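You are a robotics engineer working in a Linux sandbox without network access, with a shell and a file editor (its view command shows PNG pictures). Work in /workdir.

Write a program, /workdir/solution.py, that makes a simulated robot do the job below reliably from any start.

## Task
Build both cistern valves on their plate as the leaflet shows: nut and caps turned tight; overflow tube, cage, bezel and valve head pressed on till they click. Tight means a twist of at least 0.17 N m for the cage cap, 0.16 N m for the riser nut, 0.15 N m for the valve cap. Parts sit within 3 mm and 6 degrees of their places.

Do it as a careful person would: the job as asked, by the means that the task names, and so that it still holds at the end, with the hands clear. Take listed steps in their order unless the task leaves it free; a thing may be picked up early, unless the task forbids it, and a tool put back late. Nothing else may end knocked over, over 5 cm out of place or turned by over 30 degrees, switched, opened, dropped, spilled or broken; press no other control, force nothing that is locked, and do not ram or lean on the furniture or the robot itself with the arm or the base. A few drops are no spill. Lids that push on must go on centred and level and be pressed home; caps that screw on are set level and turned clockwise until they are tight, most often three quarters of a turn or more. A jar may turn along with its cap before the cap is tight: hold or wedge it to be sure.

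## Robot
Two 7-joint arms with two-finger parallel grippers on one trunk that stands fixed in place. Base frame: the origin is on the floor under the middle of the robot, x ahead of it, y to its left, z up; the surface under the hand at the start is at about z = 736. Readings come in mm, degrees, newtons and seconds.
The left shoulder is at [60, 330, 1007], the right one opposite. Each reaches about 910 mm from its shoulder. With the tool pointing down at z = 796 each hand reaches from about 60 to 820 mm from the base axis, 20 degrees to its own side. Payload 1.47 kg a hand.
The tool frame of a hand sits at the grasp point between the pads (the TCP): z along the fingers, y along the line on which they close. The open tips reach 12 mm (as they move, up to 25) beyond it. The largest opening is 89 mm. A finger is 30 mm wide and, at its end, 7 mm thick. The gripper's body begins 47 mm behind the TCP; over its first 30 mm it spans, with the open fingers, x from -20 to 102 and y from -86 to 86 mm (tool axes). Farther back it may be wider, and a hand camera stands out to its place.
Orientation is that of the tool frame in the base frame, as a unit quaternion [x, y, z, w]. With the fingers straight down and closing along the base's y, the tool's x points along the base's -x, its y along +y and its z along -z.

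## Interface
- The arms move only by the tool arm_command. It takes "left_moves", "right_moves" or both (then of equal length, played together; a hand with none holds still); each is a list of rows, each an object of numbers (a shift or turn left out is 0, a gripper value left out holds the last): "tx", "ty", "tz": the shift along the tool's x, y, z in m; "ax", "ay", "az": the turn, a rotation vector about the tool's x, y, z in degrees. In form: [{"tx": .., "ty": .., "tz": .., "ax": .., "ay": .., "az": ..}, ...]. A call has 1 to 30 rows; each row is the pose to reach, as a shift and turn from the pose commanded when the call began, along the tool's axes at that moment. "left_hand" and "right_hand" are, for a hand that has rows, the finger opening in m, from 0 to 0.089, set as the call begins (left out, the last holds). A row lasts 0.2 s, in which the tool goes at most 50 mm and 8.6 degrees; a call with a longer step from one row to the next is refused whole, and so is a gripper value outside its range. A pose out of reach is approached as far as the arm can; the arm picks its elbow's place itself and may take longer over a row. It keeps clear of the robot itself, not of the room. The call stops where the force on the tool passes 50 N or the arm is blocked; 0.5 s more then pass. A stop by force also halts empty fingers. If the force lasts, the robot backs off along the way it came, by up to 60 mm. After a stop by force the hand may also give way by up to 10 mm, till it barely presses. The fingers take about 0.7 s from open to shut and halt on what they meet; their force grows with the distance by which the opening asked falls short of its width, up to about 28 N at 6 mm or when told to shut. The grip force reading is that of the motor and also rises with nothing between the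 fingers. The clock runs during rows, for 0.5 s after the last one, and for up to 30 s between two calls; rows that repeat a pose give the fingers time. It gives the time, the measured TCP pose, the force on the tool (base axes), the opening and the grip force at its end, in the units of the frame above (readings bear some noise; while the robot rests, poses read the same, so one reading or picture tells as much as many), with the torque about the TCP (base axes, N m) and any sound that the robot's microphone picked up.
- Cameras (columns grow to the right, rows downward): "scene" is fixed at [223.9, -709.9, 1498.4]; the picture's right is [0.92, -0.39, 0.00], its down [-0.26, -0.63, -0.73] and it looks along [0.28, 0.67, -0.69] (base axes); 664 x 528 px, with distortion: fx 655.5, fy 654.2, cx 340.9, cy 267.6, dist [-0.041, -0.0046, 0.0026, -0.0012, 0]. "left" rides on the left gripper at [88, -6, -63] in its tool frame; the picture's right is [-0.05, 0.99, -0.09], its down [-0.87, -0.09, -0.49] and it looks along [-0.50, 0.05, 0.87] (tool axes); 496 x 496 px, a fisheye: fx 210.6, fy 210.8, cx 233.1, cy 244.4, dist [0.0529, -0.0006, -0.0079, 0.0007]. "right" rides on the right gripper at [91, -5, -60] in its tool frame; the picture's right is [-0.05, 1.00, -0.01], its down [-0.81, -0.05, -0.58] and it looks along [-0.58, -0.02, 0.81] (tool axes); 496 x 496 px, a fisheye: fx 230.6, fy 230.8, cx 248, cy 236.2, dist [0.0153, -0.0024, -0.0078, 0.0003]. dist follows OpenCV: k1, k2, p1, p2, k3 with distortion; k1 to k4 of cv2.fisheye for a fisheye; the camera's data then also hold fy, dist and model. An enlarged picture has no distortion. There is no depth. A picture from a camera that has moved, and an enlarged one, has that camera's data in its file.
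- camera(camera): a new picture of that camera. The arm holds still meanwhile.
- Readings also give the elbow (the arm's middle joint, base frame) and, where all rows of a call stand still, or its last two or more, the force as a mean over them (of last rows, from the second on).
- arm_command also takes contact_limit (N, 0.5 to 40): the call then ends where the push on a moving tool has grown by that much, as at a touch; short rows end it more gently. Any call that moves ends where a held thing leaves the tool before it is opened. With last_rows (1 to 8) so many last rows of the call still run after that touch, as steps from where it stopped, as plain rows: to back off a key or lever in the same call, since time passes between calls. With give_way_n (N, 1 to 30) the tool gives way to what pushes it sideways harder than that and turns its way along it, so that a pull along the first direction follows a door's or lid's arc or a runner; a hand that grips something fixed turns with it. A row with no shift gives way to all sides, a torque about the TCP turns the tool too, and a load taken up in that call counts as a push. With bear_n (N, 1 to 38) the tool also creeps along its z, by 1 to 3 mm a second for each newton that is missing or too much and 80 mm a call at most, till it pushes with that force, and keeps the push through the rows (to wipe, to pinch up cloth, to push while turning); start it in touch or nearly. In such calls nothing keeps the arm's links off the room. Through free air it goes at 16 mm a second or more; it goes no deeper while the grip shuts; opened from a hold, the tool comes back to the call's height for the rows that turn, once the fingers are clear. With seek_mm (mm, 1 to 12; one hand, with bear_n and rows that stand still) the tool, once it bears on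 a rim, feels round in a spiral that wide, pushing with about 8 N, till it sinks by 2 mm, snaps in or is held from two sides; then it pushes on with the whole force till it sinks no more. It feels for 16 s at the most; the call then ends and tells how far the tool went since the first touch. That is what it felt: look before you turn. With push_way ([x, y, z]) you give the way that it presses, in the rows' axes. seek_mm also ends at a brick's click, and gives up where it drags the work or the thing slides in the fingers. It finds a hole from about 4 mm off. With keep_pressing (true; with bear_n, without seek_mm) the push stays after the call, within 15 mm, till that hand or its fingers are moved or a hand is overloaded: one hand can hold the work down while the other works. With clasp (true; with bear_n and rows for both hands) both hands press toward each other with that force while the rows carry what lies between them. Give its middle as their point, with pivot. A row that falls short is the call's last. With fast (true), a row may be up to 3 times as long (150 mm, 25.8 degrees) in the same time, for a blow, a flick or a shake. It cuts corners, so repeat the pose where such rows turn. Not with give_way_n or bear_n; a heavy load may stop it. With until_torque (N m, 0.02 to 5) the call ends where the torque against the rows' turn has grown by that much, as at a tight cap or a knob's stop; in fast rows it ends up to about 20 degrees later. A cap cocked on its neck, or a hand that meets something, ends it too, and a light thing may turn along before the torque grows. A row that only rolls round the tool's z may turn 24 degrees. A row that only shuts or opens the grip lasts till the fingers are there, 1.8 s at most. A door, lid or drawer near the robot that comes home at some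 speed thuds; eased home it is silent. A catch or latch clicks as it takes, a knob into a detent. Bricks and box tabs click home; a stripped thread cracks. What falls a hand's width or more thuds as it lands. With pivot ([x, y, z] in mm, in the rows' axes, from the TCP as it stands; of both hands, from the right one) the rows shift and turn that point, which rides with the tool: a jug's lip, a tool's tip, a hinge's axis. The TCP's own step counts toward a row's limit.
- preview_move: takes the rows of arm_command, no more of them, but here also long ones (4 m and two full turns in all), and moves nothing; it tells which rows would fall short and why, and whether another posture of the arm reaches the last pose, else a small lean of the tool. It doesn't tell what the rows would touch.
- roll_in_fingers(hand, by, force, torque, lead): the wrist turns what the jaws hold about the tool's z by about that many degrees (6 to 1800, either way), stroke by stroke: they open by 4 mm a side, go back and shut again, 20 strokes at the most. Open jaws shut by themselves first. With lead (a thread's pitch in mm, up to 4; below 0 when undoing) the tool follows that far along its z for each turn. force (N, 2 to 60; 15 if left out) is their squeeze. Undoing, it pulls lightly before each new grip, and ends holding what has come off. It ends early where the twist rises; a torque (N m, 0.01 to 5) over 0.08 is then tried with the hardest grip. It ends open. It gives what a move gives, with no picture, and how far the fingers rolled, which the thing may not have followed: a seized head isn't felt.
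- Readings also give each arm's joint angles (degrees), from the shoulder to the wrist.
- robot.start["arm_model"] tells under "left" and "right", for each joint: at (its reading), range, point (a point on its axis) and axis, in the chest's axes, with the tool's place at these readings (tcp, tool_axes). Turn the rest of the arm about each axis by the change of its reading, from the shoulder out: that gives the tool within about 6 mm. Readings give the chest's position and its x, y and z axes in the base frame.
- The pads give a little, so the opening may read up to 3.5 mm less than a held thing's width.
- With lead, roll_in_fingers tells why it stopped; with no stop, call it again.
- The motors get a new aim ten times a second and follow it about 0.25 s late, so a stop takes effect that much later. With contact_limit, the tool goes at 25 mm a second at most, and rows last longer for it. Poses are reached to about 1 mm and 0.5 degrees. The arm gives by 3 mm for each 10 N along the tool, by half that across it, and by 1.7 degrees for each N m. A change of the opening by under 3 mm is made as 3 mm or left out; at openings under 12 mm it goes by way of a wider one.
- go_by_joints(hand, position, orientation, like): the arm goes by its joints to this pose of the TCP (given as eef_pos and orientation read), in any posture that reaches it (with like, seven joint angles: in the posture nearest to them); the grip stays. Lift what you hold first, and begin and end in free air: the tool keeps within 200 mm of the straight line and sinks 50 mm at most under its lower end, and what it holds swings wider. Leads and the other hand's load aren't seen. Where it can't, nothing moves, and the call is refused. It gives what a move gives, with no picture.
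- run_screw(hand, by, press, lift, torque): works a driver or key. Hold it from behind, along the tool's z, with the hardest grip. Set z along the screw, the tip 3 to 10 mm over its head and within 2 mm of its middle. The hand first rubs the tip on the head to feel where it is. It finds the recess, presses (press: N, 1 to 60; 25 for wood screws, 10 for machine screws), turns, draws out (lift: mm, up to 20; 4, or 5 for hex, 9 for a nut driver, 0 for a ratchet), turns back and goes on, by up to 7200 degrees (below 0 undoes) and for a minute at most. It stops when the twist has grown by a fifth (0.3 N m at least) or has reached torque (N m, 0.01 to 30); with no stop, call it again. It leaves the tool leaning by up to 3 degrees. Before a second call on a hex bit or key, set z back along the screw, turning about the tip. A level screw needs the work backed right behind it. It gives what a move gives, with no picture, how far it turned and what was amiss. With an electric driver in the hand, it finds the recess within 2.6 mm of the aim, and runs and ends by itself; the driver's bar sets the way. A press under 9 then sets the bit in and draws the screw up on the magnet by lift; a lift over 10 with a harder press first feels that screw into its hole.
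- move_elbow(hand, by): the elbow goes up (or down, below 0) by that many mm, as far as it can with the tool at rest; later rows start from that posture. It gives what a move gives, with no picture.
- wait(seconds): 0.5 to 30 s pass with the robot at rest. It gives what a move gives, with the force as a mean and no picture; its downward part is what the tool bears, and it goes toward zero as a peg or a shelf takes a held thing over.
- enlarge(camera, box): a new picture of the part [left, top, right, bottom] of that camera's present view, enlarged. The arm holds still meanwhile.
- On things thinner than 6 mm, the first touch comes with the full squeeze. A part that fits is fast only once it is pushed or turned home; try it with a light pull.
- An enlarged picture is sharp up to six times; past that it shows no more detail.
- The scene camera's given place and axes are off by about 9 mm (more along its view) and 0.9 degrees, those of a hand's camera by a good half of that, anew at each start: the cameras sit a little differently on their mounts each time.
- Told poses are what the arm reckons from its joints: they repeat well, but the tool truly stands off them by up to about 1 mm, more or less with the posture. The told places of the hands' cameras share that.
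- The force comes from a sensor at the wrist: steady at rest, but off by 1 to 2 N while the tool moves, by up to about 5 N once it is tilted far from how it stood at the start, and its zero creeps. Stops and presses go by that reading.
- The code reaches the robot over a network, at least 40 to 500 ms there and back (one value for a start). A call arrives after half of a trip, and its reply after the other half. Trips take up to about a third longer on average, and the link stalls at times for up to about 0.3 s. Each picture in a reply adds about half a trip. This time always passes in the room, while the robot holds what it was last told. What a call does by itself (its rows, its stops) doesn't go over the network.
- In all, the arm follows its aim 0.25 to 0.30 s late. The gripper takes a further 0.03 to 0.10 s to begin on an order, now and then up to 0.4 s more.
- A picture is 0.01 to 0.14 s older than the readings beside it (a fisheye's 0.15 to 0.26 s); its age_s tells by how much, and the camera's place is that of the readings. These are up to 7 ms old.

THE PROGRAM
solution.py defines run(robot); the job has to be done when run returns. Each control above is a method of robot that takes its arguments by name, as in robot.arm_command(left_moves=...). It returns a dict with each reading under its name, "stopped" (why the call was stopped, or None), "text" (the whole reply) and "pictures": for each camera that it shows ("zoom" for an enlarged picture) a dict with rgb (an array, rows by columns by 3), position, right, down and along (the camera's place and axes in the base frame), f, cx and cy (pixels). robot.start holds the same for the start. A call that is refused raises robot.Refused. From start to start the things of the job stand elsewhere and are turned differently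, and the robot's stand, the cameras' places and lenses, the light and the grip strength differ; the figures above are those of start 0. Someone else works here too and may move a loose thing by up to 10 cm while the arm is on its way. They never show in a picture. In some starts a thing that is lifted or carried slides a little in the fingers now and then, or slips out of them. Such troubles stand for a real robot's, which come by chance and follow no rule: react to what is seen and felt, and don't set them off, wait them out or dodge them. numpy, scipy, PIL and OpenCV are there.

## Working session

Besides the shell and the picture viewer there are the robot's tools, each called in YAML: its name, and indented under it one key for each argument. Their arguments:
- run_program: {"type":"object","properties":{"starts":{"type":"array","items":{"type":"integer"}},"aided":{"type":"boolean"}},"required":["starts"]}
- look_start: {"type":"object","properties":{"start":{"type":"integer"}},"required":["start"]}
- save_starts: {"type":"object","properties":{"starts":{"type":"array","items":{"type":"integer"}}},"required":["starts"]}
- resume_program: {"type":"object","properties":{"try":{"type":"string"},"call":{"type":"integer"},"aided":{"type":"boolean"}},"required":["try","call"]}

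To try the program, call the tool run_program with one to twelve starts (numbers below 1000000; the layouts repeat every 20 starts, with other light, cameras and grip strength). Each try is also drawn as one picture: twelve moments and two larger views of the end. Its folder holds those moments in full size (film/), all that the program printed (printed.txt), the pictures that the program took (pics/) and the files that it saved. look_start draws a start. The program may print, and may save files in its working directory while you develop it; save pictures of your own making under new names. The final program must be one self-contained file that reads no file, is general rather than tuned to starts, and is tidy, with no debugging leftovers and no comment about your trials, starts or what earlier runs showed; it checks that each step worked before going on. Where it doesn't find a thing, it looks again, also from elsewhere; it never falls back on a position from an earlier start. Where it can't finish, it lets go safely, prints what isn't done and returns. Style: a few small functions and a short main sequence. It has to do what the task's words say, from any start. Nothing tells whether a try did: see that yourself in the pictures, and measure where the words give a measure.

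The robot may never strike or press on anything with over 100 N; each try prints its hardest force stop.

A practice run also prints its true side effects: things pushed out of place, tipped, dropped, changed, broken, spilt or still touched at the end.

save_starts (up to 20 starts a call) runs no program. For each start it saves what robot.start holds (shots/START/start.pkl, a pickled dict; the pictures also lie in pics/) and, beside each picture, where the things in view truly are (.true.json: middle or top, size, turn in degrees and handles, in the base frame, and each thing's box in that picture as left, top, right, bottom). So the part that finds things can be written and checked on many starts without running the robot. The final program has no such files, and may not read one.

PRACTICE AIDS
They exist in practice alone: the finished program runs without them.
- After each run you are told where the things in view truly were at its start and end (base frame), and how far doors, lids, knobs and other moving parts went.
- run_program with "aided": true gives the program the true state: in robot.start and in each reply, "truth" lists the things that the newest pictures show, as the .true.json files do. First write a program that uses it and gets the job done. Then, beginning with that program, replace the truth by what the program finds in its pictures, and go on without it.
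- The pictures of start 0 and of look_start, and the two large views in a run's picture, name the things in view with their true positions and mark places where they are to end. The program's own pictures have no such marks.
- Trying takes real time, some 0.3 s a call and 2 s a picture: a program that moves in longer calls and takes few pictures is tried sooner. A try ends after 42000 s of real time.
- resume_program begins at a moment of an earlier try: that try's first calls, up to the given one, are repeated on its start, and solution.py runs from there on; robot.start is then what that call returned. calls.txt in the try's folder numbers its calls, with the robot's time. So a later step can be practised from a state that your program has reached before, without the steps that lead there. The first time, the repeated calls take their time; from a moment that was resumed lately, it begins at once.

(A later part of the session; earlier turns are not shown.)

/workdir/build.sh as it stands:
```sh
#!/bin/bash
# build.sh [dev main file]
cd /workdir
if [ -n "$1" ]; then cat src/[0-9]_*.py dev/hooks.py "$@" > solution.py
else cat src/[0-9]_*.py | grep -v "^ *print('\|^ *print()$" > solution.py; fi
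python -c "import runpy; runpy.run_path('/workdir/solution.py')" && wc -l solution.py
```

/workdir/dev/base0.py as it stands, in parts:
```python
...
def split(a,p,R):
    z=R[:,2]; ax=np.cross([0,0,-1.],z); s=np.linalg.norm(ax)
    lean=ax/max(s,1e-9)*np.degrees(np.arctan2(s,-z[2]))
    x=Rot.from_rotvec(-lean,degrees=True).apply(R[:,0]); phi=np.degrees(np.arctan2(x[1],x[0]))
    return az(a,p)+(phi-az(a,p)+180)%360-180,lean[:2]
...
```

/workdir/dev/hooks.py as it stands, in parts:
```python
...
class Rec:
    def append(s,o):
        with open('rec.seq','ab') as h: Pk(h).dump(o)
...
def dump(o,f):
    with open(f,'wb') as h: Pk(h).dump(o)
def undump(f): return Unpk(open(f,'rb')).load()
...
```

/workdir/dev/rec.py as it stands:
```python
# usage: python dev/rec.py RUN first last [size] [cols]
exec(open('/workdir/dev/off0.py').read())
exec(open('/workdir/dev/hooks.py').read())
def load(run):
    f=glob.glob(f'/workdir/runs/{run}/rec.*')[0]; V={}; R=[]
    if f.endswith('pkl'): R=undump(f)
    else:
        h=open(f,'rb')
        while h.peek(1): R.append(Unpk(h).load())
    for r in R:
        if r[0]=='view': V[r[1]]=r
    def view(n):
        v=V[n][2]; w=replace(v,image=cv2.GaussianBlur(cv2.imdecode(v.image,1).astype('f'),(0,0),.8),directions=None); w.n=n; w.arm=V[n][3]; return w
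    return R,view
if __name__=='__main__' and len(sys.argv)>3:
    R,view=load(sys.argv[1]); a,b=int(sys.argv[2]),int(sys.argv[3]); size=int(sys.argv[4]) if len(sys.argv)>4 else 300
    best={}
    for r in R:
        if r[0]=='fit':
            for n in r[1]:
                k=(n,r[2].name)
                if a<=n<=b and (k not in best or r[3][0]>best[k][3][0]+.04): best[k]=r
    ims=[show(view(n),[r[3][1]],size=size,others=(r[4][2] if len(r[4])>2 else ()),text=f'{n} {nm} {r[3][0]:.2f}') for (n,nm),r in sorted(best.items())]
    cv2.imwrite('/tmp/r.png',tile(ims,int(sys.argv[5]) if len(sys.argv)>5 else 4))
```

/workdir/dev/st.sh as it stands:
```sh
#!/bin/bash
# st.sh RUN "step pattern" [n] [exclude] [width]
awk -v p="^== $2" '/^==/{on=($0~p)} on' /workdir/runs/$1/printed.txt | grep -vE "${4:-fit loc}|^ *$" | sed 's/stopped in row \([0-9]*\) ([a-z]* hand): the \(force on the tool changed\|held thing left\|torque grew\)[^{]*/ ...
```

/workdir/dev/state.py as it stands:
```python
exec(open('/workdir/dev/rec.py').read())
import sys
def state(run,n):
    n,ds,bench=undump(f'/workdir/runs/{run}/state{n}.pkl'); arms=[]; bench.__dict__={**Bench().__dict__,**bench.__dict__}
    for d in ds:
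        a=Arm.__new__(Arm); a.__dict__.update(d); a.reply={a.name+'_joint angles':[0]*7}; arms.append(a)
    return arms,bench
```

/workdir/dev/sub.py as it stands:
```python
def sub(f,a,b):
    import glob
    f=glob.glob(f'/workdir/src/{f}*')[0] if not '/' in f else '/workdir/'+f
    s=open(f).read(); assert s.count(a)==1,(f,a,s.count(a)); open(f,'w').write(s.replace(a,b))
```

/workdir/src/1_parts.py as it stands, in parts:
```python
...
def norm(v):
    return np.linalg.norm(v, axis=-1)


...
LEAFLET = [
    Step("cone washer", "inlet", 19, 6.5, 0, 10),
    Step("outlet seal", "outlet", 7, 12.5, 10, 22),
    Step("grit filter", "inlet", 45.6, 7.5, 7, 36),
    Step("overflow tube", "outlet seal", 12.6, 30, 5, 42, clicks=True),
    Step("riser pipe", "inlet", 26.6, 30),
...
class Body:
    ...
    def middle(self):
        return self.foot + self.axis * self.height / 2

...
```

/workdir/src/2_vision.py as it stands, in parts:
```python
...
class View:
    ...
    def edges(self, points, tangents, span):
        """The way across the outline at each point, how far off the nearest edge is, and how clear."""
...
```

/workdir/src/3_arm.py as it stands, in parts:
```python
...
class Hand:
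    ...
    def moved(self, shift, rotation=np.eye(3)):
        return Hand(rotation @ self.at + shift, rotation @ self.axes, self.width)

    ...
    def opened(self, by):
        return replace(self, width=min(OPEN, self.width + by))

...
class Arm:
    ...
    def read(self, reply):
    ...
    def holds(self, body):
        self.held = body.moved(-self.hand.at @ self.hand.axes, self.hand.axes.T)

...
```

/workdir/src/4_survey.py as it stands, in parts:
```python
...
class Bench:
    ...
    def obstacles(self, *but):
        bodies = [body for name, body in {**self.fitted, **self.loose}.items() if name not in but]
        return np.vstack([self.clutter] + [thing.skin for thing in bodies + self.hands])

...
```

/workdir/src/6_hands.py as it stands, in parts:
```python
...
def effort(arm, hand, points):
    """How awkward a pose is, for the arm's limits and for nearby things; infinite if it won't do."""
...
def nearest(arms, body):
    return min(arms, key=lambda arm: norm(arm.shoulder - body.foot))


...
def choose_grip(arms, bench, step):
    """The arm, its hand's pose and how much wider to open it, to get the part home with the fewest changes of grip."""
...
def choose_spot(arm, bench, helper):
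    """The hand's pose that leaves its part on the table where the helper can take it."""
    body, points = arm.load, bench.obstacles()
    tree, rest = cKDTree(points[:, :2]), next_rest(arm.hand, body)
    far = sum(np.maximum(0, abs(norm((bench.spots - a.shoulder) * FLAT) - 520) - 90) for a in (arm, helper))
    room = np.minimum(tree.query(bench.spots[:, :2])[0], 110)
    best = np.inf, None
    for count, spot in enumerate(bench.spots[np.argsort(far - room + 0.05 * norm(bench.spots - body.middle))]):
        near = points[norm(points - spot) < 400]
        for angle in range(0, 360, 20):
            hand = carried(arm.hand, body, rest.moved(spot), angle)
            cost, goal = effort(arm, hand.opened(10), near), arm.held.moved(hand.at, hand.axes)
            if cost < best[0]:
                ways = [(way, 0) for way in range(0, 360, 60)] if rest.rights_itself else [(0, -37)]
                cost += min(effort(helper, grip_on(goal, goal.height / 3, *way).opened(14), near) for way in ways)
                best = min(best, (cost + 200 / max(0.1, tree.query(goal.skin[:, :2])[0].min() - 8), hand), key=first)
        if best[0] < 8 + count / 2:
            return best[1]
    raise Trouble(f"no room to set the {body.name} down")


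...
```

run_program:
  starts: [115,80,81,82,83,84,85,86,87,88,89,90]
  aided: true

```text
start 115: the program ran to its end; ended at 2457 s after 1843 calls; force stops 0; side effects: none; picture: runs/085_start115/film.png
truly, at the start (base frame, mm): outlet seal middle [568.0, -288.0, 756.0], turned -83.0 degrees; half flush float middle [690.0, 582.0, 760.0], turned 0.0 degrees; float spacer middle [437.0, -20.0, 756.0], turned 2.0 degrees; full flush float middle [421.0, 110.0, 756.0], turned 158.0 degrees; ring button middle [484.0, 356.0, 759.0], turned 59.0 degrees; centre button middle [793.0, 349.0, 760.0], turned 55.0 degrees; cone washer middle [520.0, -213.0, 751.0], turned 30.0 degrees; grit filter middle [617.0, -133.0, 758.0], turned 69.0 degrees; riser pipe middle [737.0, -199.0, 793.0], turned -159.0 degrees; float stop middle [453.0, -366.0, 754.0], turned 150.0 degrees; fill float middle [710.0, 108.0, 767.0], turned 175.0 degrees; diaphragm middle [774.0, 5.0, 755.0], turned 5.0 degrees; overflow tube middle [441.0, 459.0, 764.0], turned -120.0 degrees; valve cage middle [849.0, 507.0, 781.0], turned -27.0 degrees; cage cap middle [500.0, 86.0, 759.0], turned -157.0 degrees; button bezel middle [605.0, 349.0, 762.0], turned 22.0 degrees
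truly, at the end (base frame, mm): outlet seal middle [610.0, 153.0, 773.0], turned -34.0 degrees; half flush float middle [611.0, 153.0, 812.0], turned -45.0 degrees; float spacer middle [610.0, 153.0, 834.0], turned 31.0 degrees; full flush float middle [610.0, 153.0, 851.0], turned 173.0 degrees; ring button middle [611.0, 153.0, 916.0], turned 41.0 degrees; centre button middle [610.0, 153.0, 917.0], turned 37.0 degrees; cone washer middle [612.0, 26.0, 780.0], turned 18.0 degrees; grit filter middle [611.0, 26.0, 814.0], turned 84.0 degrees; riser pipe middle [612.0, 26.0, 830.0], turned -102.0 degrees; float stop middle [611.0, 26.0, 799.0], turned -162.0 degrees; fill float middle [611.0, 26.0, 826.0], turned 130.0 degrees; diaphragm middle [611.0, 25.0, 890.0], turned 78.0 degrees; overflow tube middle [610.0, 153.0, 823.0], turned 18.0 degrees; valve cage middle [610.0, 153.0, 826.0], turned -5.0 degrees; cage cap middle [610.0, 153.0, 888.0], turned -22.0 degrees; button bezel middle [610.0, 153.0, 905.0], turned 6.0 degrees

start 80: the program ran to its end; ended at 2414 s after 1654 calls; force stops 0; side effects: none; picture: runs/085_start80/film.png
truly, at the start (base frame, mm): outlet seal middle [352.0, 148.0, 744.0], turned 122.0 degrees; half flush float middle [620.0, -9.0, 748.0], turned 7.0 degrees; float spacer middle [576.0, 354.0, 744.0], turned 172.0 degrees; full flush float middle [394.0, -223.0, 744.0], turned 60.0 degrees; ring button middle [315.0, 52.0, 747.0], turned 123.0 degrees; centre button middle [301.0, -100.0, 749.0], turned 153.0 degrees; cone washer middle [451.0, -97.0, 740.0], turned 16.0 degrees; grit filter middle [359.0, -292.0, 746.0], turned -150.0 degrees; riser pipe middle [523.0, -166.0, 780.0], turned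 109.0 degrees; float stop middle [584.0, -221.0, 743.0], turned 152.0 degrees; fill float middle [654.0, -328.0, 756.0], turned 61.0 degrees; diaphragm middle [510.0, -295.0, 744.0], turned -111.0 degrees; overflow tube middle [595.0, 94.0, 752.0], turned -25.0 degrees; valve cage middle [611.0, 493.0, 768.0], turned 26.0 degrees; cage cap middle [636.0, 87.0, 748.0], turned 171.0 degrees; button bezel middle [498.0, 220.0, 750.0], turned -41.0 degrees
truly, at the end (base frame, mm): outlet seal middle [488.0, 106.0, 761.0], turned 79.0 degrees; half flush float middle [488.0, 107.0, 798.0], turned 72.0 degrees; float spacer middle [488.0, 106.0, 818.0], turned -139.0 degrees; full flush float middle [488.0, 106.0, 835.0], turned 91.0 degrees; ring button middle [487.0, 106.0, 895.0], turned 137.0 degrees; centre button middle [488.0, 107.0, 897.0], turned 153.0 degrees; cone washer middle [501.0, -12.0, 768.0], turned -1.0 degrees; grit filter middle [501.0, -12.0, 800.0], turned -147.0 degrees; riser pipe middle [500.0, -13.0, 814.0], turned 119.0 degrees; float stop middle [500.0, -13.0, 785.0], turned -162.0 degrees; fill float middle [500.0, -13.0, 811.0], turned 166.0 degrees; diaphragm middle [500.0, -13.0, 871.0], turned -80.0 degrees; overflow tube middle [488.0, 106.0, 808.0], turned -17.0 degrees; valve cage middle [488.0, 107.0, 811.0], turned 49.0 degrees; cage cap middle [488.0, 107.0, 869.0], turned -84.0 degrees; button bezel middle [488.0, 107.0, 885.0], turned -160.0 degrees

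start 81: the program ran to its end; ended at 2478 s after 1584 calls; force stops 0; side effects: none; picture: runs/085_start81/film.png
truly, at the start (base frame, mm): outlet seal middle [369.0, -340.0, 740.0], turned -61.0 degrees; half flush float middle [668.0, -175.0, 744.0], turned 117.0 degrees; float spacer middle [528.0, -521.0, 740.0], turned 84.0 degrees; full flush float middle [597.0, -430.0, 740.0], turned -10.0 degrees; ring button middle [438.0, 221.0, 743.0], turned 143.0 degrees; centre button middle [321.0, -424.0, 744.0], turned 123.0 degrees; cone washer middle [548.0, 130.0, 735.0], turned 42.0 degrees; grit filter middle [707.0, 114.0, 742.0], turned -158.0 degrees; riser pipe middle [472.0, -191.0, 776.0], turned 167.0 degrees; float stop middle [663.0, -92.0, 738.0], turned 174.0 degrees; fill float middle [424.0, 132.0, 751.0], turned -77.0 degrees; diaphragm middle [607.0, -87.0, 739.0], turned 87.0 degrees; overflow tube middle [332.0, 98.0, 748.0], turned 176.0 degrees; valve cage middle [777.0, 219.0, 764.0], turned -137.0 degrees; cage cap middle [385.0, 331.0, 743.0], turned 14.0 degrees; button bezel middle [399.0, -74.0, 745.0], turned 24.0 degrees
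truly, at the end (base frame, mm): outlet seal middle [513.0, 19.0, 757.0], turned -33.0 degrees; half flush float middle [513.0, 19.0, 795.0], turned 13.0 degrees; float spacer middle [513.0, 19.0, 816.0], turned 129.0 degrees; full flush float middle [513.0, 19.0, 834.0], turned 40.0 degrees; ring button middle [512.0, 19.0, 897.0], turned 129.0 degrees; centre button middle [512.0, 19.0, 898.0], turned -121.0 degrees; cone washer middle [504.0, -106.0, 764.0], turned -1.0 degrees; grit filter middle [504.0, -106.0, 798.0], turned 96.0 degrees; riser pipe middle [504.0, -106.0, 813.0], turned 165.0 degrees; float stop middle [503.0, -106.0, 782.0], turned 41.0 degrees; fill float middle [503.0, -106.0, 809.0], turned -152.0 degrees; diaphragm middle [504.0, -106.0, 871.0], turned 114.0 degrees; overflow tube middle [513.0, 19.0, 806.0], turned -7.0 degrees; valve cage middle [513.0, 19.0, 809.0], turned 19.0 degrees; cage cap middle [513.0, 19.0, 869.0], turned 16.0 degrees; button bezel middle [513.0, 19.0, 886.0], turned -109.0 degrees

start 82: the program ran to its end; ended at 2070 s after 1599 calls; force stops 0; side effects: none; picture: runs/085_start82/film.png
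truly, at the start (base frame, mm): outlet seal middle [776.0, -154.0, 749.0], turned 63.0 degrees; half flush float middle [437.0, 480.0, 753.0], turned -18.0 degrees; float spacer middle [637.0, -34.0, 749.0], turned 69.0 degrees; full flush float middle [521.0, 504.0, 749.0], turned 180.0 degrees; ring button middle [574.0, 16.0, 752.0], turned -93.0 degrees; centre button middle [263.0, 596.0, 754.0], turned -42.0 degrees; cone washer middle [363.0, 148.0, 744.0], turned 123.0 degrees; grit filter middle [532.0, -264.0, 751.0], turned -140.0 degrees; riser pipe middle [543.0, -207.0, 788.0], turned -82.0 degrees; float stop middle [592.0, 277.0, 747.0], turned 110.0 degrees; fill float middle [410.0, -114.0, 761.0], turned -115.0 degrees; diaphragm middle [340.0, 222.0, 748.0], turned 13.0 degrees; overflow tube middle [396.0, 75.0, 757.0], turned 176.0 degrees; valve cage middle [466.0, 343.0, 782.0], turned -99.0 degrees; cage cap middle [646.0, 91.0, 753.0], turned 46.0 degrees; button bezel middle [526.0, -123.0, 755.0], turned -17.0 degrees
truly, at the end (base frame, mm): outlet seal middle [486.0, 220.0, 768.0], turned -138.0 degrees; half flush float middle [486.0, 220.0, 809.0], turned -126.0 degrees; float spacer middle [486.0, 220.0, 832.0], turned 98.0 degrees; full flush float middle [487.0, 220.0, 850.0], turned 113.0 degrees; ring button middle [486.0, 221.0, 919.0], turned -63.0 degrees; centre button middle [486.0, 221.0, 920.0], turned -103.0 degrees; cone washer middle [501.0, 86.0, 775.0], turned 138.0 degrees; grit filter middle [500.0, 86.0, 811.0], turned -20.0 degrees; riser pipe middle [501.0, 86.0, 828.0], turned -53.0 degrees; float stop middle [500.0, 85.0, 795.0], turned 68.0 degrees; fill float middle [500.0, 86.0, 824.0], turned -100.0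 degrees; diaphragm middle [500.0, 86.0, 891.0], turned 27.0 degrees; overflow tube middle [486.0, 220.0, 821.0], turned 94.0 degrees; valve cage middle [486.0, 221.0, 824.0], turned 157.0 degrees; cage cap middle [486.0, 221.0, 889.0], turned 159.0 degrees; button bezel middle [486.0, 221.0, 907.0], turned -3.0 degrees

start 83: the program ran to its end; ended at 2351 s after 1535 calls; force stops 0; side effects: none; picture: runs/085_start83/film.png
truly, at the start (base frame, mm): outlet seal middle [360.0, 67.0, 739.0], turned -97.0 degrees; half flush float middle [246.0, 516.0, 743.0], turned 57.0 degrees; float spacer middle [262.0, 392.0, 739.0], turned -154.0 degrees; full flush float middle [373.0, 310.0, 739.0], turned 41.0 degrees; ring button middle [443.0, 330.0, 742.0], turned 103.0 degrees; centre button middle [494.0, -99.0, 744.0], turned 4.0 degrees; cone washer middle [382.0, 246.0, 734.0], turned -156.0 degrees; grit filter middle [304.0, 233.0, 741.0], turned -73.0 degrees; riser pipe middle [585.0, 3.0, 778.0], turned -97.0 degrees; float stop middle [386.0, 447.0, 737.0], turned -136.0 degrees; fill float middle [377.0, -126.0, 751.0], turned 91.0 degrees; diaphragm middle [522.0, -149.0, 738.0], turned 4.0 degrees; overflow tube middle [542.0, 134.0, 748.0], turned 169.0 degrees; valve cage middle [516.0, 468.0, 765.0], turned 168.0 degrees; cage cap middle [449.0, -185.0, 743.0], turned -53.0 degrees; button bezel middle [593.0, -124.0, 745.0], turned 175.0 degrees
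truly, at the end (base frame, mm): outlet seal middle [465.0, 132.0, 758.0], turned -114.0 degrees; half flush float middle [466.0, 132.0, 798.0], turned -17.0 degrees; float spacer middle [466.0, 132.0, 820.0], turned 161.0 degrees; full flush float middle [465.0, 132.0, 839.0], turned 11.0 degrees; ring button middle [464.0, 132.0, 905.0], turned 72.0 degrees; centre button middle [465.0, 131.0, 907.0], turned 61.0 degrees; cone washer middle [472.0, -1.0, 765.0], turned -113.0 degrees; grit filter middle [471.0, -1.0, 801.0], turned -163.0 degrees; riser pipe middle [471.0, -1.0, 817.0], turned -113.0 degrees; float stop middle [471.0, -1.0, 784.0], turned 132.0 degrees; fill float middle [471.0, -1.0, 812.0], turned 166.0 degrees; diaphragm middle [471.0, -1.0, 878.0], turned 35.0 degrees; overflow tube middle [465.0, 132.0, 809.0], turned 5.0 degrees; valve cage middle [465.0, 131.0, 813.0], turned 42.0 degrees; cage cap middle [465.0, 131.0, 876.0], turned 134.0 degrees; button bezel middle [465.0, 131.0, 894.0], turned -81.0 degrees

start 84: the program ran to its end; ended at 1442 s after 775 calls; force stops 0; side effects: outlet tube on the floor; picture: runs/085_start84/film.png
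truly, at the start (base frame, mm): outlet seal middle [400.0, 506.0, 754.0], turned 1.0 degrees; half flush float middle [344.0, 292.0, 758.0], turned -88.0 degrees; float spacer middle [301.0, 353.0, 754.0], turned 126.0 degrees; full flush float middle [550.0, 504.0, 754.0], turned -102.0 degrees; ring button middle [598.0, 378.0, 757.0], turned -110.0 degrees; centre button middle [410.0, 54.0, 759.0], turned -160.0 degrees; cone washer middle [312.0, -98.0, 749.0], turned -9.0 degrees; grit filter middle [420.0, 12.0, 756.0], turned -165.0 degrees; riser pipe middle [405.0, -268.0, 790.0], turned -152.0 degrees; float stop middle [320.0, -202.0, 752.0], turned 81.0 degrees; fill float middle [650.0, -284.0, 765.0], turned 108.0 degrees; diaphragm middle [351.0, -4.0, 753.0], turned -46.0 degrees; overflow tube middle [367.0, 139.0, 762.0], turned 156.0 degrees; valve cage middle [459.0, 361.0, 778.0], turned -88.0 degrees; cage cap middle [714.0, 505.0, 757.0], turned 72.0 degrees; button bezel middle [593.0, 101.0, 760.0], turned 35.0 degrees
truly, at the end (base frame, mm): outlet seal middle [492.0, 100.0, 771.0], turned -89.0 degrees; half flush float middle [349.0, 336.0, 758.0], turned -84.0 degrees; float spacer middle [301.0, 353.0, 754.0], turned 126.0 degrees; full flush float middle [550.0, 504.0, 754.0], turned -102.0 degrees; ring button middle [598.0, 378.0, 757.0], turned -110.0 degrees; centre button middle [410.0, 54.0, 759.0], turned -160.0 degrees; cone washer middle [488.0, -24.0, 778.0], turned -5.0 degrees; grit filter middle [489.0, -24.0, 811.0], turned 150.0 degrees; riser pipe middle [405.0, -268.0, 790.0], turned -152.0 degrees; float stop middle [320.0, -202.0, 752.0], turned 81.0 degrees; fill float middle [650.0, -284.0, 765.0], turned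 108.0 degrees; diaphragm middle [351.0, -4.0, 753.0], turned -46.0 degrees; overflow tube middle [-37.0, 359.0, 22.0], turned -108.0 degrees; valve cage middle [459.0, 361.0, 778.0], turned -88.0 degrees; cage cap middle [714.0, 505.0, 757.0], turned 72.0 degrees; button bezel middle [593.0, 101.0, 760.0], turned 35.0 degrees

start 85: the program ran to its end; ended at 2151 s after 1643 calls; force stops 0; side effects: none; picture: runs/085_start85/film.png
truly, at the start (base frame, mm): outlet seal middle [533.0, 129.0, 752.0], turned -153.0 degrees; half flush float middle [397.0, 85.0, 756.0], turned 148.0 degrees; float spacer middle [541.0, 371.0, 752.0], turned -80.0 degrees; full flush float middle [375.0, -247.0, 752.0], turned 143.0 degrees; ring button middle [492.0, 261.0, 755.0], turned 78.0 degrees; centre button middle [732.0, 258.0, 757.0], turned 27.0 degrees; cone washer middle [336.0, -112.0, 747.0], turned 177.0 degrees; grit filter middle [641.0, -75.0, 754.0], turned 11.0 degrees; riser pipe middle [378.0, 0.0, 791.0], turned 64.0 degrees; float stop middle [394.0, -303.0, 750.0], turned 3.0 degrees; fill float middle [460.0, -251.0, 765.0], turned -107.0 degrees; diaphragm middle [368.0, -519.0, 751.0], turned -155.0 degrees; overflow tube middle [644.0, -188.0, 761.0], turned -21.0 degrees; valve cage middle [611.0, 259.0, 779.0], turned 96.0 degrees; cage cap middle [617.0, -454.0, 756.0], turned 152.0 degrees; button bezel middle [341.0, 240.0, 758.0], turned 8.0 degrees
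truly, at the end (base frame, mm): outlet seal middle [513.0, -3.0, 771.0], turned -80.0 degrees; half flush float middle [514.0, -3.0, 812.0], turned 118.0 degrees; float spacer middle [514.0, -3.0, 835.0], turned -110.0 degrees; full flush float middle [513.0, -3.0, 853.0], turned 173.0 degrees; ring button middle [513.0, -2.0, 921.0], turned 48.0 degrees; centre button middle [513.0, -3.0, 923.0], turned -130.0 degrees; cone washer middle [509.0, -137.0, 778.0], turned -169.0 degrees; grit filter middle [508.0, -137.0, 814.0], turned -20.0 degrees; riser pipe middle [508.0, -138.0, 831.0], turned 34.0 degrees; float stop middle [508.0, -138.0, 798.0], turned -54.0 degrees; fill float middle [508.0, -138.0, 827.0], turned 14.0 degrees; overflow tube middle [513.0, -3.0, 824.0], turned 128.0 degrees; valve cage middle [514.0, -3.0, 827.0], turned -48.0 degrees; cage cap middle [514.0, -3.0, 891.0], turned -40.0 degrees; button bezel middle [514.0, -3.0, 910.0], turned -4.0 degrees; riser nut middle [508.0, -138.0, 778.0], turned 177.0 degrees

start 86: the program ran to its end; ended at 2408 s after 1700 calls; force stops 0; side effects: none; picture: runs/085_start86/film.png
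truly, at the start (base frame, mm): outlet seal middle [649.0, 81.0, 752.0], turned 80.0 degrees; half flush float middle [339.0, 466.0, 756.0], turned -56.0 degrees; float spacer middle [433.0, -242.0, 752.0], turned 44.0 degrees; full flush float middle [468.0, 250.0, 752.0], turned -99.0 degrees; ring button middle [498.0, 327.0, 755.0], turned 92.0 degrees; centre button middle [375.0, 168.0, 757.0], turned 9.0 degrees; cone washer middle [517.0, -160.0, 747.0], turned -20.0 degrees; grit filter middle [355.0, -12.0, 754.0], turned -117.0 degrees; riser pipe middle [458.0, 80.0, 791.0], turned 164.0 degrees; float stop middle [646.0, -15.0, 750.0], turned -160.0 degrees; fill float middle [502.0, -306.0, 765.0], turned -179.0 degrees; diaphragm middle [566.0, 468.0, 751.0], turned 113.0 degrees; overflow tube middle [357.0, 254.0, 761.0], turned -160.0 degrees; valve cage middle [842.0, 349.0, 779.0], turned -24.0 degrees; cage cap middle [356.0, 360.0, 756.0], turned -159.0 degrees; button bezel middle [675.0, 174.0, 758.0], turned 44.0 degrees
truly, at the end (base frame, mm): outlet seal middle [552.0, 140.0, 771.0], turned 49.0 degrees; half flush float middle [551.0, 141.0, 812.0], turned -131.0 degrees; float spacer middle [552.0, 141.0, 834.0], turned 103.0 degrees; full flush float middle [551.0, 140.0, 853.0], turned 141.0 degrees; ring button middle [551.0, 139.0, 920.0], turned 77.0 degrees; centre button middle [551.0, 140.0, 922.0], turned 27.0 degrees; cone washer middle [550.0, 7.0, 778.0], turned 6.0 degrees; grit filter middle [549.0, 6.0, 814.0], turned -103.0 degrees; riser pipe middle [549.0, 5.0, 830.0], turned 145.0 degrees; float stop middle [549.0, 6.0, 798.0], turned -132.0 degrees; fill float middle [549.0, 6.0, 826.0], turned -89.0 degrees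; diaphragm middle [550.0, 5.0, 893.0], turned 43.0 degrees; overflow tube middle [552.0, 140.0, 823.0], turned -169.0 degrees; valve cage middle [551.0, 140.0, 827.0], turned -96.0 degrees; cage cap middle [551.0, 140.0, 891.0], turned 16.0 degrees; button bezel middle [551.0, 140.0, 909.0], turned 60.0 degrees

start 87: the program ran to its end; ended at 1308 s after 778 calls; force stops 0; side effects: none; picture: runs/085_start87/film.png
truly, at the start (base frame, mm): outlet seal middle [395.0, 400.0, 740.0], turned 55.0 degrees; half flush float middle [360.0, 116.0, 744.0], turned 1.0 degrees; float spacer middle [348.0, -565.0, 740.0], turned 172.0 degrees; full flush float middle [641.0, 251.0, 740.0], turned 135.0 degrees; ring button middle [426.0, 212.0, 743.0], turned -61.0 degrees; centre button middle [326.0, 224.0, 745.0], turned -158.0 degrees; cone washer middle [632.0, -124.0, 735.0], turned 83.0 degrees; grit filter middle [438.0, -74.0, 742.0], turned 109.0 degrees; riser pipe middle [586.0, -201.0, 779.0], turned -1.0 degrees; float stop middle [320.0, -141.0, 738.0], turned -40.0 degrees; fill float middle [376.0, -243.0, 752.0], turned 51.0 degrees; diaphragm middle [548.0, -477.0, 739.0], turned -166.0 degrees; overflow tube middle [719.0, 49.0, 749.0], turned 118.0 degrees; valve cage middle [756.0, 207.0, 766.0], turned -64.0 degrees; cage cap middle [550.0, -296.0, 744.0], turned -137.0 degrees; button bezel middle [433.0, 7.0, 747.0], turned 86.0 degrees
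truly, at the end (base frame, mm): outlet seal middle [510.0, -21.0, 759.0], turned 59.0 degrees; half flush float middle [360.0, 116.0, 744.0], turned 1.0 degrees; float spacer middle [348.0, -565.0, 740.0], turned 172.0 degrees; full flush float middle [641.0, 251.0, 740.0], turned 135.0 degrees; ring button middle [426.0, 212.0, 743.0], turned -61.0 degrees; centre button middle [326.0, 224.0, 745.0], turned -158.0 degrees; cone washer middle [497.0, -156.0, 766.0], turned 56.0 degrees; grit filter middle [497.0, -156.0, 803.0], turned 95.0 degrees; riser pipe middle [586.0, -201.0, 779.0], turned -1.0 degrees; float stop middle [320.0, -141.0, 738.0], turned -40.0 degrees; fill float middle [376.0, -243.0, 752.0], turned 51.0 degrees; diaphragm middle [548.0, -477.0, 739.0], turned -166.0 degrees; overflow tube middle [226.0, 75.0, 60.0], turned 84.0 degrees; valve cage middle [756.0, 207.0, 766.0], turned -64.0 degrees; cage cap middle [550.0, -296.0, 744.0], turned -137.0 degrees; button bezel middle [433.0, 7.0, 747.0], turned 86.0 degrees

start 88: the program ran to its end; ended at 2953 s after 1672 calls; force stops 0; side effects: none; picture: runs/085_start88/film.png
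truly, at the start (base frame, mm): outlet seal middle [616.0, 458.0, 748.0], turned 127.0 degrees; half flush float middle [390.0, 365.0, 752.0], turned 165.0 degrees; float spacer middle [477.0, -144.0, 748.0], turned -40.0 degrees; full flush float middle [725.0, -257.0, 748.0], turned -131.0 degrees; ring button middle [500.0, -201.0, 751.0], turned 85.0 degrees; centre button middle [422.0, -22.0, 753.0], turned 160.0 degrees; cone washer middle [366.0, 208.0, 743.0], turned 41.0 degrees; grit filter middle [442.0, 113.0, 750.0], turned -53.0 degrees; riser pipe middle [644.0, -83.0, 787.0], turned -3.0 degrees; float stop middle [340.0, 506.0, 746.0], turned -143.0 degrees; fill float middle [654.0, -159.0, 760.0], turned -154.0 degrees; diaphragm middle [635.0, 127.0, 747.0], turned -98.0 degrees; overflow tube middle [687.0, 66.0, 757.0], turned -143.0 degrees; valve cage middle [741.0, 411.0, 774.0], turned -28.0 degrees; cage cap middle [420.0, -282.0, 751.0], turned -85.0 degrees; button bezel middle [722.0, 106.0, 754.0], turned -160.0 degrees
truly, at the end (base frame, mm): outlet seal middle [543.0, 143.0, 766.0], turned -52.0 degrees; half flush float middle [543.0, 144.0, 807.0], turned 134.0 degrees; float spacer middle [543.0, 144.0, 830.0], turned 5.0 degrees; full flush float middle [543.0, 144.0, 848.0], turned -57.0 degrees; ring button middle [542.0, 144.0, 916.0], turned 130.0 degrees; centre button middle [542.0, 144.0, 917.0], turned 174.0 degrees; cone washer middle [543.0, 10.0, 773.0], turned 52.0 degrees; grit filter middle [543.0, 10.0, 810.0], turned -83.0 degrees; riser pipe middle [543.0, 10.0, 826.0], turned -52.0 degrees; float stop middle [543.0, 10.0, 793.0], turned 162.0 degrees; fill float middle [543.0, 11.0, 822.0], turned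 -79.0 degrees; diaphragm middle [544.0, 9.0, 888.0], turned -134.0 degrees; overflow tube middle [543.0, 143.0, 819.0], turned -152.0 degrees; valve cage middle [542.0, 144.0, 822.0], turned 67.0 degrees; cage cap middle [542.0, 144.0, 886.0], turned -135.0 degrees; button bezel middle [542.0, 144.0, 904.0], turned -24.0 degrees

start 89: the program ran to its end; ended at 2630 s after 1703 calls; force stops 0; side effects: none; picture: runs/085_start89/film.png
truly, at the start (base frame, mm): outlet seal middle [397.0, 26.0, 754.0], turned -98.0 degrees; half flush float middle [420.0, -207.0, 758.0], turned 87.0 degrees; float spacer middle [585.0, 111.0, 754.0], turned -86.0 degrees; full flush float middle [275.0, 458.0, 754.0], turned 107.0 degrees; ring button middle [621.0, -9.0, 757.0], turned 128.0 degrees; centre button middle [287.0, 311.0, 758.0], turned 120.0 degrees; cone washer middle [503.0, -106.0, 749.0], turned -44.0 degrees; grit filter middle [370.0, 246.0, 756.0], turned 58.0 degrees; riser pipe middle [445.0, -310.0, 790.0], turned 45.0 degrees; float stop middle [362.0, -301.0, 752.0], turned 54.0 degrees; fill float middle [583.0, -444.0, 765.0], turned 115.0 degrees; diaphragm middle [301.0, -47.0, 753.0], turned -157.0 degrees; overflow tube middle [517.0, 385.0, 762.0], turned 147.0 degrees; valve cage middle [615.0, 542.0, 778.0], turned 100.0 degrees; cage cap middle [484.0, 286.0, 757.0], turned 171.0 degrees; button bezel middle [379.0, 124.0, 760.0], turned -73.0 degrees
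truly, at the end (base frame, mm): outlet seal middle [483.0, 113.0, 771.0], turned -66.0 degrees; half flush float middle [483.0, 113.0, 810.0], turned 116.0 degrees; float spacer middle [483.0, 113.0, 831.0], turned -116.0 degrees; full flush float middle [482.0, 113.0, 848.0], turned 62.0 degrees; ring button middle [483.0, 112.0, 911.0], turned 128.0 degrees; centre button middle [482.0, 112.0, 913.0], turned 92.0 degrees; cone washer middle [496.0, -12.0, 778.0], turned 13.0 degrees; grit filter middle [496.0, -12.0, 812.0], turned 28.0 degrees; riser pipe middle [496.0, -13.0, 827.0], turned 67.0 degrees; float stop middle [495.0, -12.0, 796.0], turned 87.0 degrees; fill float middle [495.0, -12.0, 823.0], turned -160.0 degrees; diaphragm middle [495.0, -12.0, 886.0], turned -175.0 degrees; overflow tube middle [483.0, 113.0, 820.0], turned 18.0 degrees; valve cage middle [482.0, 113.0, 823.0], turned 159.0 degrees; cage cap middle [482.0, 113.0, 884.0], turned 43.0 degrees; button bezel middle [482.0, 113.0, 901.0], turned 81.0 degrees

start 90: the program ran to its end; ended at 2292 s after 1706 calls; force stops 1, the hardest at 50 N; side effects: none; picture: runs/085_start90/film.png
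truly, at the start (base frame, mm): outlet seal middle [563.0, 167.0, 742.0], turned 16.0 degrees; half flush float middle [370.0, -270.0, 746.0], turned -14.0 degrees; float spacer middle [404.0, 110.0, 742.0], turned -101.0 degrees; full flush float middle [354.0, -52.0, 742.0], turned -44.0 degrees; ring button middle [300.0, -243.0, 745.0], turned -81.0 degrees; centre button middle [248.0, -513.0, 747.0], turned 99.0 degrees; cone washer middle [427.0, 31.0, 738.0], turned -43.0 degrees; grit filter middle [523.0, -202.0, 744.0], turned -166.0 degrees; riser pipe middle [248.0, -281.0, 778.0], turned -99.0 degrees; float stop middle [318.0, 106.0, 740.0], turned -136.0 degrees; fill float middle [268.0, -386.0, 754.0], turned 114.0 degrees; diaphragm middle [561.0, -481.0, 741.0], turned -126.0 degrees; overflow tube middle [376.0, 282.0, 750.0], turned 138.0 degrees; valve cage middle [709.0, 197.0, 766.0], turned 41.0 degrees; cage cap middle [607.0, -36.0, 746.0], turned 145.0 degrees; button bezel middle [324.0, -139.0, 748.0], turned -134.0 degrees
truly, at the end (base frame, mm): outlet seal middle [470.0, -63.0, 759.0], turned -41.0 degrees; half flush float middle [470.0, -63.0, 797.0], turned 17.0 degrees; float spacer middle [470.0, -63.0, 817.0], turned -131.0 degrees; full flush float middle [470.0, -63.0, 834.0], turned -44.0 degrees; ring button middle [470.0, -62.0, 896.0], turned -95.0 degrees; centre button middle [469.0, -62.0, 898.0], turned -156.0 degrees; cone washer middle [459.0, -185.0, 766.0], turned -9.0 degrees; grit filter middle [458.0, -184.0, 799.0], turned -166.0 degrees; riser pipe middle [459.0, -185.0, 814.0], turned -102.0 degrees; float stop middle [459.0, -185.0, 784.0], turned -105.0 degrees; fill float middle [458.0, -185.0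, 810.0], turned -141.0 degrees; diaphragm middle [459.0, -185.0, 872.0], turned -82.0 degrees; overflow tube middle [470.0, -63.0, 807.0], turned 31.0 degrees; valve cage middle [470.0, -63.0, 810.0], turned -93.0 degrees; cage cap middle [470.0, -63.0, 869.0], turned 70.0 degrees; button bezel middle [470.0, -63.0, 886.0], turned 151.0 degrees
```

```bash
cd /workdir && for s in 84 87; do dev/st.sh 085_start$s "overflow tube" 60 | grep -v "^stock 15\| fit \[\|after 0" | cut -c1-200 | head -22; done; grep -n "50 N\|passed" runs/085_start90/printed.txt | cut -c1-250; grep -h "^At the\|click is\|too high" runs/085_start{115,8[0-35689],90}/printed.txt | cut -c1-110; grep -c "leant\|blocked" runs/085_*/printed.txt | grep -v ":0"
```

```text
== overflow tube at call 294 431s
 grip left [371.37 167.46 770.84] [-37.67 4.51 -68.34] w 26.7 22
 measure overflow tube left 0.75 col 0.7 [2.16 0.38 0.68]
 #304 454s arm_ l {'left_hand': 0.0} 1 [370.1 167.8 775.9] F [-0.2 0.1 0.1] M [0.0 -0.04 -0.01] w 25.8 28.1 
 close overflow tube 26.7 -0.9
 LOAD overflow tube left 0.49 [0.38 -0.21 -5.02]
 held [52.26 0.32 62.39] [-46.43 0.06] [([-0.3 0.9 -6.2] 89)]
 spot [431.86 595.8 819.03] [-3.83 54. -31.57]
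 #307 459s arm_ l {} 22 [384.8 266.9 907.3] F [-0.2 -0.2 -0.1] M [0.03 -0.03 -0.04] w 0.0 23.3 row9 held thing left {'heard': 'thud'}
At the overflow tube: the left arm on its way row9 held thing left 
 LOAD overflow tube left 0.04 [-0.02 -0.05 -0.]
 held [52.26 0.32 62.39] [-46.43 0.06] [([122.6 -31.4 117.5] 94)]
 #309 464s arm_ l {'left_hand': 0.088} 17 [361.0 135.0 1087.1] F [-0.3 0.4 -0.1] M [-0.05 -0.04 -0.04] w 88.1 0.1 {'heard': 'thud thud'}
At the overflow tube: the overflow tube is nowhere to be seen.
stock 16 level 740.1 scale 0.988 float spacer [303. 354. 749.]; full flush float [551. 504. 749.]; half flush float [345. 293. 752.]; riser pipe [407. -267. 785.]; float stop [322. -202. 747.]; fill f
At the overflow tube: no way to take the overflow tube.
stock 16 level 740.1 scale 0.988 float spacer [303. 354. 749.]; full flush float [551. 504. 749.]; half flush float [345. 293. 752.]; riser pipe [407. -267. 785.]; float stop [322. -202. 747.]; fill f
 grip left [742.06 744.26 768.7] [-4.06 -40.85 -36.87] w 26.7 22
 measure overflow tube left 0.13 col 1.0 [-8.72 -9.77 -10.45]
At the overflow tube: the overflow tube is not where it was.
 #605 untwist right [-19.4 -4.6 -1.8 95.9 -0.1 88.7 0.2] None
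stock 16 level 740.1 scale 0.988 float spacer [303. 354. 749.]; full flush float [551. 504. 749.]; half flush float [345. 293. 752.]; riser pipe [407. -267. 785.]; float stop [322. -202. 747.]; fill f
== overflow tube at call 339 467s
 grip left [686.78 20.42 777.11] [35.2 -24.74 50.7] w 29.3 22
 measure overflow tube left 0.68 col 0.6 [1.51 3.18 -1.47]
 #350 492s arm_ l {'left_hand': 0.0} 1 [689.8 21.3 767.6] F [-0.3 -0.7 0.3] M [0.06 -0.02 0.02] w 28.9 27.5 
 close overflow tube 29.3 -0.4
 LOAD overflow tube left 0.70 [-0.38 0.48 -1.]
 held [63.69 -0.02 72.81] [-46.94 0.27] [([0.7 -0.6 7.4] 94)]
 spot [331.24 -47.41 832.97] [41.94 35.61 4.3]
 #356 508s arm_ l {'contact_limit': 3} 19 [331.5 -47.3 824.1] F [-0.7 -0.3 0.9] M [-0.03 -0.07 -0.04] w 28.9 27.8 row15 force on the tool changed 
 grip right [315.93 -29.96 843.97] [0. 0. 0.46] w 29.3 22
 measure overflow tube right 0.66 col 0.5 [1.24 0.99 -0.29]
 #369 533s arm_ r {'right_hand': 0.0} 1 [317.3 -28.4 835.3] F [0.3 -0.7 0.4] M [0.1 0.03 0.0] w 29.2 27.2 
 close overflow tube 29.3 -0.1
 LOAD overflow tube right 0.63 [-0.3 -0.14 -0.06]
 held [-0.36 -0.3 104.81] [-0.06 0.18] [([0.4 -0.9 8.3] 0)]
 #372 536s arm_ r {} 8 [384.3 -53.4 944.1] F [0.0 -0.7 0.3] M [0.11 0.01 -0.01] w 0.0 21.3 row5 held thing left 
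At the overflow tube: the right arm on its way row5 held thing left 
 LOAD overflow tube right 0.07 [-0.14 0.05 -0.02]
 held [-0.36 -0.3 104.81] [-0.06 0.18] [([172.3 -45.5 307.9] 173)]
 #374 540s arm_ r {'right_hand': 0.088} 10 [360.4 -140.8 1070.5] F [1.1 -2.1 0.9] M [0.29 0.23 0.12] w 87.6 0.0 {'heard': 'thud'}
 grip left [762.43 189.28 768.4] [-24.42 -5.7 -64.21] w 29.3 22
 measure overflow tube left 0.19 col 0.1 [1.78 122.07 -11.22]
562: 36:-0.23(0,1) 38:0.22(0,3) 40:0.26(0,3) 42:0.29(1,4)  #1618 2180s arm_ l {'until_torque': 0.53} 1 [459.1, -184.8, 903.4] F [1.3, 0.4, 2.0] M [-0.02, 0.08, 0.02] w 43.2 26.1 stopped in row 1 (left hand): the force on the tool passed its limit at 
At the cone washer: the cone washer is not where it was.
At the overflow tube: the left arm, on its way, stopped in row 10 (left hand): the held thing left the tool; t
At the valve cage: the valve cage is not where it was.
At the cage cap: a snap fit came loose.
At the half flush float: the half flush float is not where it was.
At the valve cage: the left arm did not get where it should.
At the valve cage: the left arm, on its way, stopped in row 21 (left hand): the held thing left the tool; the 
At the valve head: the right arm, on its way, stopped in row 7 (right hand): the held thing left the tool; the
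At the grit filter: the grit filter is not where it was.
At the valve cap: the valve cap does not go on.
At the riser nut: the right hand did not get to the riser nut.
At the outlet seal: the outlet seal is not where it was.
At the cage cap: a snap fit came loose.
```

```bash
cd /workdir && cat > dev/spots.py <<'E'
exec(open('/workdir/dev/state.py').read())
runs={}
for d in sorted(glob.glob('runs/07[79]_*')+glob.glob('runs/08[05]_*')):
    if '== valve head' in open(d+'/printed.txt').read(): runs[int(d.split('start')[1])%20]=d
out=[]
for L,d in sorted(runs.items()):
    steps={l[3:].split(' at call')[0]:int(l.split('call ')[1].split(',')[0]) for l in open(d+'/printed.txt') if l.startswith('== ')}
    for step in (LEAFLET[3],LEAFLET[11]):
        arms,b=state(d[5:],steps[step.name]); body=b.loose[step.name]
        if body.upright: continue
        f='/tmp/g_%s_%s.pkl'%(d[5:],step.name[:3])
        if not glob.glob(f): a,h,_=choose_grip(arms,b,step); dump((a.name,h),f)
        n,h=undump(f); a=arms[n=='right']; a.hand=a.aim=h; a.holds(body); del b.loose[step.name]
        home=b.home(step); t0=time.time()
        try: g=choose_spot(a,b,nearest(arms,home))
        except Trouble: print('none',d,step.name); continue
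        x=a.held.moved(g.at,g.axes); P=b.obstacles(); eq=ConvexHull(b.spots[:,:2]).equations
        out.append((45-(eq@np.r_[x.middle[:2],1]).max(),cKDTree(P[:,:2]).query(x.middle[:2])[0],norm((x.middle-body.middle)[:2])+norm((x.middle-home.middle)[:2]),effort(a,g.opened(10),P),time.time()-t0))
out=np.array(out)
for k,n in enumerate(('from edge','room','way','effort','time')): print(n,np.percentile(out[:,k],[0,10,25,50,75,90,100]))
E
python dev/spots.py; python - <<'E'
exec(open('/workdir/dev/sub.py').read())
sub('6_','''    """The hand's pose that leaves its part on the table where the helper can take it."""''','''    """The hand's pose that leaves its part where the helper can take it, well in from the table's edge."""''')
sub('6_','''    room = np.minimum(tree.query(bench.spots[:, :2])[0], 110)
''','''    edges = ConvexHull(bench.spots[:, :2]).equations
    inset = -(bench.spots[:, :2] @ edges[:, :2].T + edges[:, 2]).max(1)
    room = np.minimum(tree.query(bench.spots[:, :2])[0], 100) + 0.3 * np.minimum(inset, 170)
''')
E
python dev/spots.py
```

```text
from edge [ 45.    53.92  74.37 165.   198.42 237.   285.  ]
room [ 49.16  70.27  94.97 119.47 136.4  158.23 183.89]
way [181.84 389.55 508.83 603.3  734.39 852.15 994.66]
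effort [3.27 3.44 3.71 3.95 4.77 5.47 9.37]
time [0.1  0.19 0.24 0.33 0.55 0.84 1.87]
from edge [ 45.    65.22 126.56 189.   237.   285.   333.  ]
room [ 49.16  68.36  92.58 111.74 125.13 137.98 175.27]
way [316.23 365.36 483.3  553.88 698.05 829.9  979.15]
effort [3.26 3.47 3.74 4.21 4.81 5.94 9.37]
time [0.12 0.21 0.29 0.41 0.66 1.02 1.93]
```

```bash
cd /workdir && ./build.sh && wc solution.py && python -c "import ast;ast.parse(open('solution.py').read())" && grep -n "print(" solution.py && diff dev/final_083.py solution.py
```

```text
1677 solution.py
 1677 10413 81747 solution.py
1553:            print(f"The {step.name} is tight at {twist:.2f} N m.")
1603:        print(f"A click is missing at the {step.name}.")
1658:            print(f"The {step.name} sits too high.")
1663:            print(f"At the {step.name}: {trouble}.")
1674:        print(f"Stopped: {trouble}. Not fitted:", ", ".join(s.name for s in LEAFLET if s.name not in bench.fitted))
826c826
<     """The likeliest places of a part among the cells: [(match, body, the view that shows it best)]."""
---
>     """The likeliest places of a part among the cells: [(match, body, the views that show it best)]."""
839,840c839,843
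<     return [(*max((fit(pose, near[:3], *leeway(body)) for pose in slopes(body)), key=first), near[0])
<             for _, body, near in sorted(found, key=first)[-10:]]
---
>     best = []
>     for _, body, near in sorted(found, key=first, reverse=True):
>         if len(best) < 10 or len(best) < 24 and sum(norm(body.middle - other.middle) < 25 for other, _ in best) < 2:
>             best.append((body, near[:3]))
>     return [(*max((fit(pose, near, *leeway(body)) for pose in slopes(body)), key=first), near) for body, near in best]
861c864
<         self.fallen = set()  # the parts that have left the fingers, and may now lie any way
---
>         self.fallen = set()  # the parts that were dropped or knocked, and may now lie any way
896a900,907
>     def note(self, body, score, views):
>         """Lists a sighted part, unless one that is listed at its place is still to be seen there."""
>         rivals = [other for other in self.loose.values() if overlap(body, other)]
>         if all(fit(other, views, *leeway(other))[0] < min(0.3, score - 0.15) for other in rivals):
>             for other in rivals:
>                 del self.loose[other.name]
>             self.loose[body.name] = body
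> 
914,915c925,928
<         guesses = []
<         for name in names:
---
>         guesses, taken = [], np.zeros(len(cells), bool)
>         for body in self.loose.values():
>             taken |= norm((cells - body.middle) * FLAT) < norm((body.skin - body.middle) * FLAT).max()
>         for name, places in itertools.product(names, (cells[~taken], cells[taken])):
917c930
<             for match, body, view in sightings(poses, views, cells, is_covered):
---
>             for match, body, near in sightings(poses, views, places, is_covered):
919,923c932,937
<                 doubt += 0.5 * (name in self.fallen and not body.upright)
<                 guesses.append((match - 0.03 * view.off_colour(body) ** 2 - 0.1 * doubt, body))
<         for score, body in sorted(guesses, key=first, reverse=True):
<             if score > least and body.name not in self.loose and not any(overlap(body, b) for b in self.loose.values()):
<                 self.loose[body.name] = body
---
>                 if name in self.fallen and not body.upright:
>                     doubt += 0.5 + (body.lowest > self.level + 6)  # the plate's corners look like a lying part
>                 guesses.append((match - 0.03 * near[0].off_colour(body) ** 2 - 0.1 * doubt, body, near))
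>         for score, body, near in sorted(guesses, key=first, reverse=True):
>             if score > least and body.name not in self.loose:
>                 self.note(body, score, near)
1077a1092
>             others = set(bench.loose)
1078a1094,1096
>             if knocked_aside := others - set(bench.loose):
>                 bench.fallen |= knocked_aside
>                 bench.take_stock(views, knocked_aside, 0.33)
1178a1197
>         bench.misses.append(body)
1282c1301
<     """The hand's pose that leaves its part on the table where the helper can take it."""
---
>     """The hand's pose that leaves its part where the helper can take it, well in from the table's edge."""
1286c1305,1307
<     room = np.minimum(tree.query(bench.spots[:, :2])[0], 110)
---
>     edges = ConvexHull(bench.spots[:, :2]).equations
>     inset = -(bench.spots[:, :2] @ edges[:, :2].T + edges[:, 2]).max(1)
>     room = np.minimum(tree.query(bench.spots[:, :2])[0], 100) + 0.3 * np.minimum(inset, 170)
```

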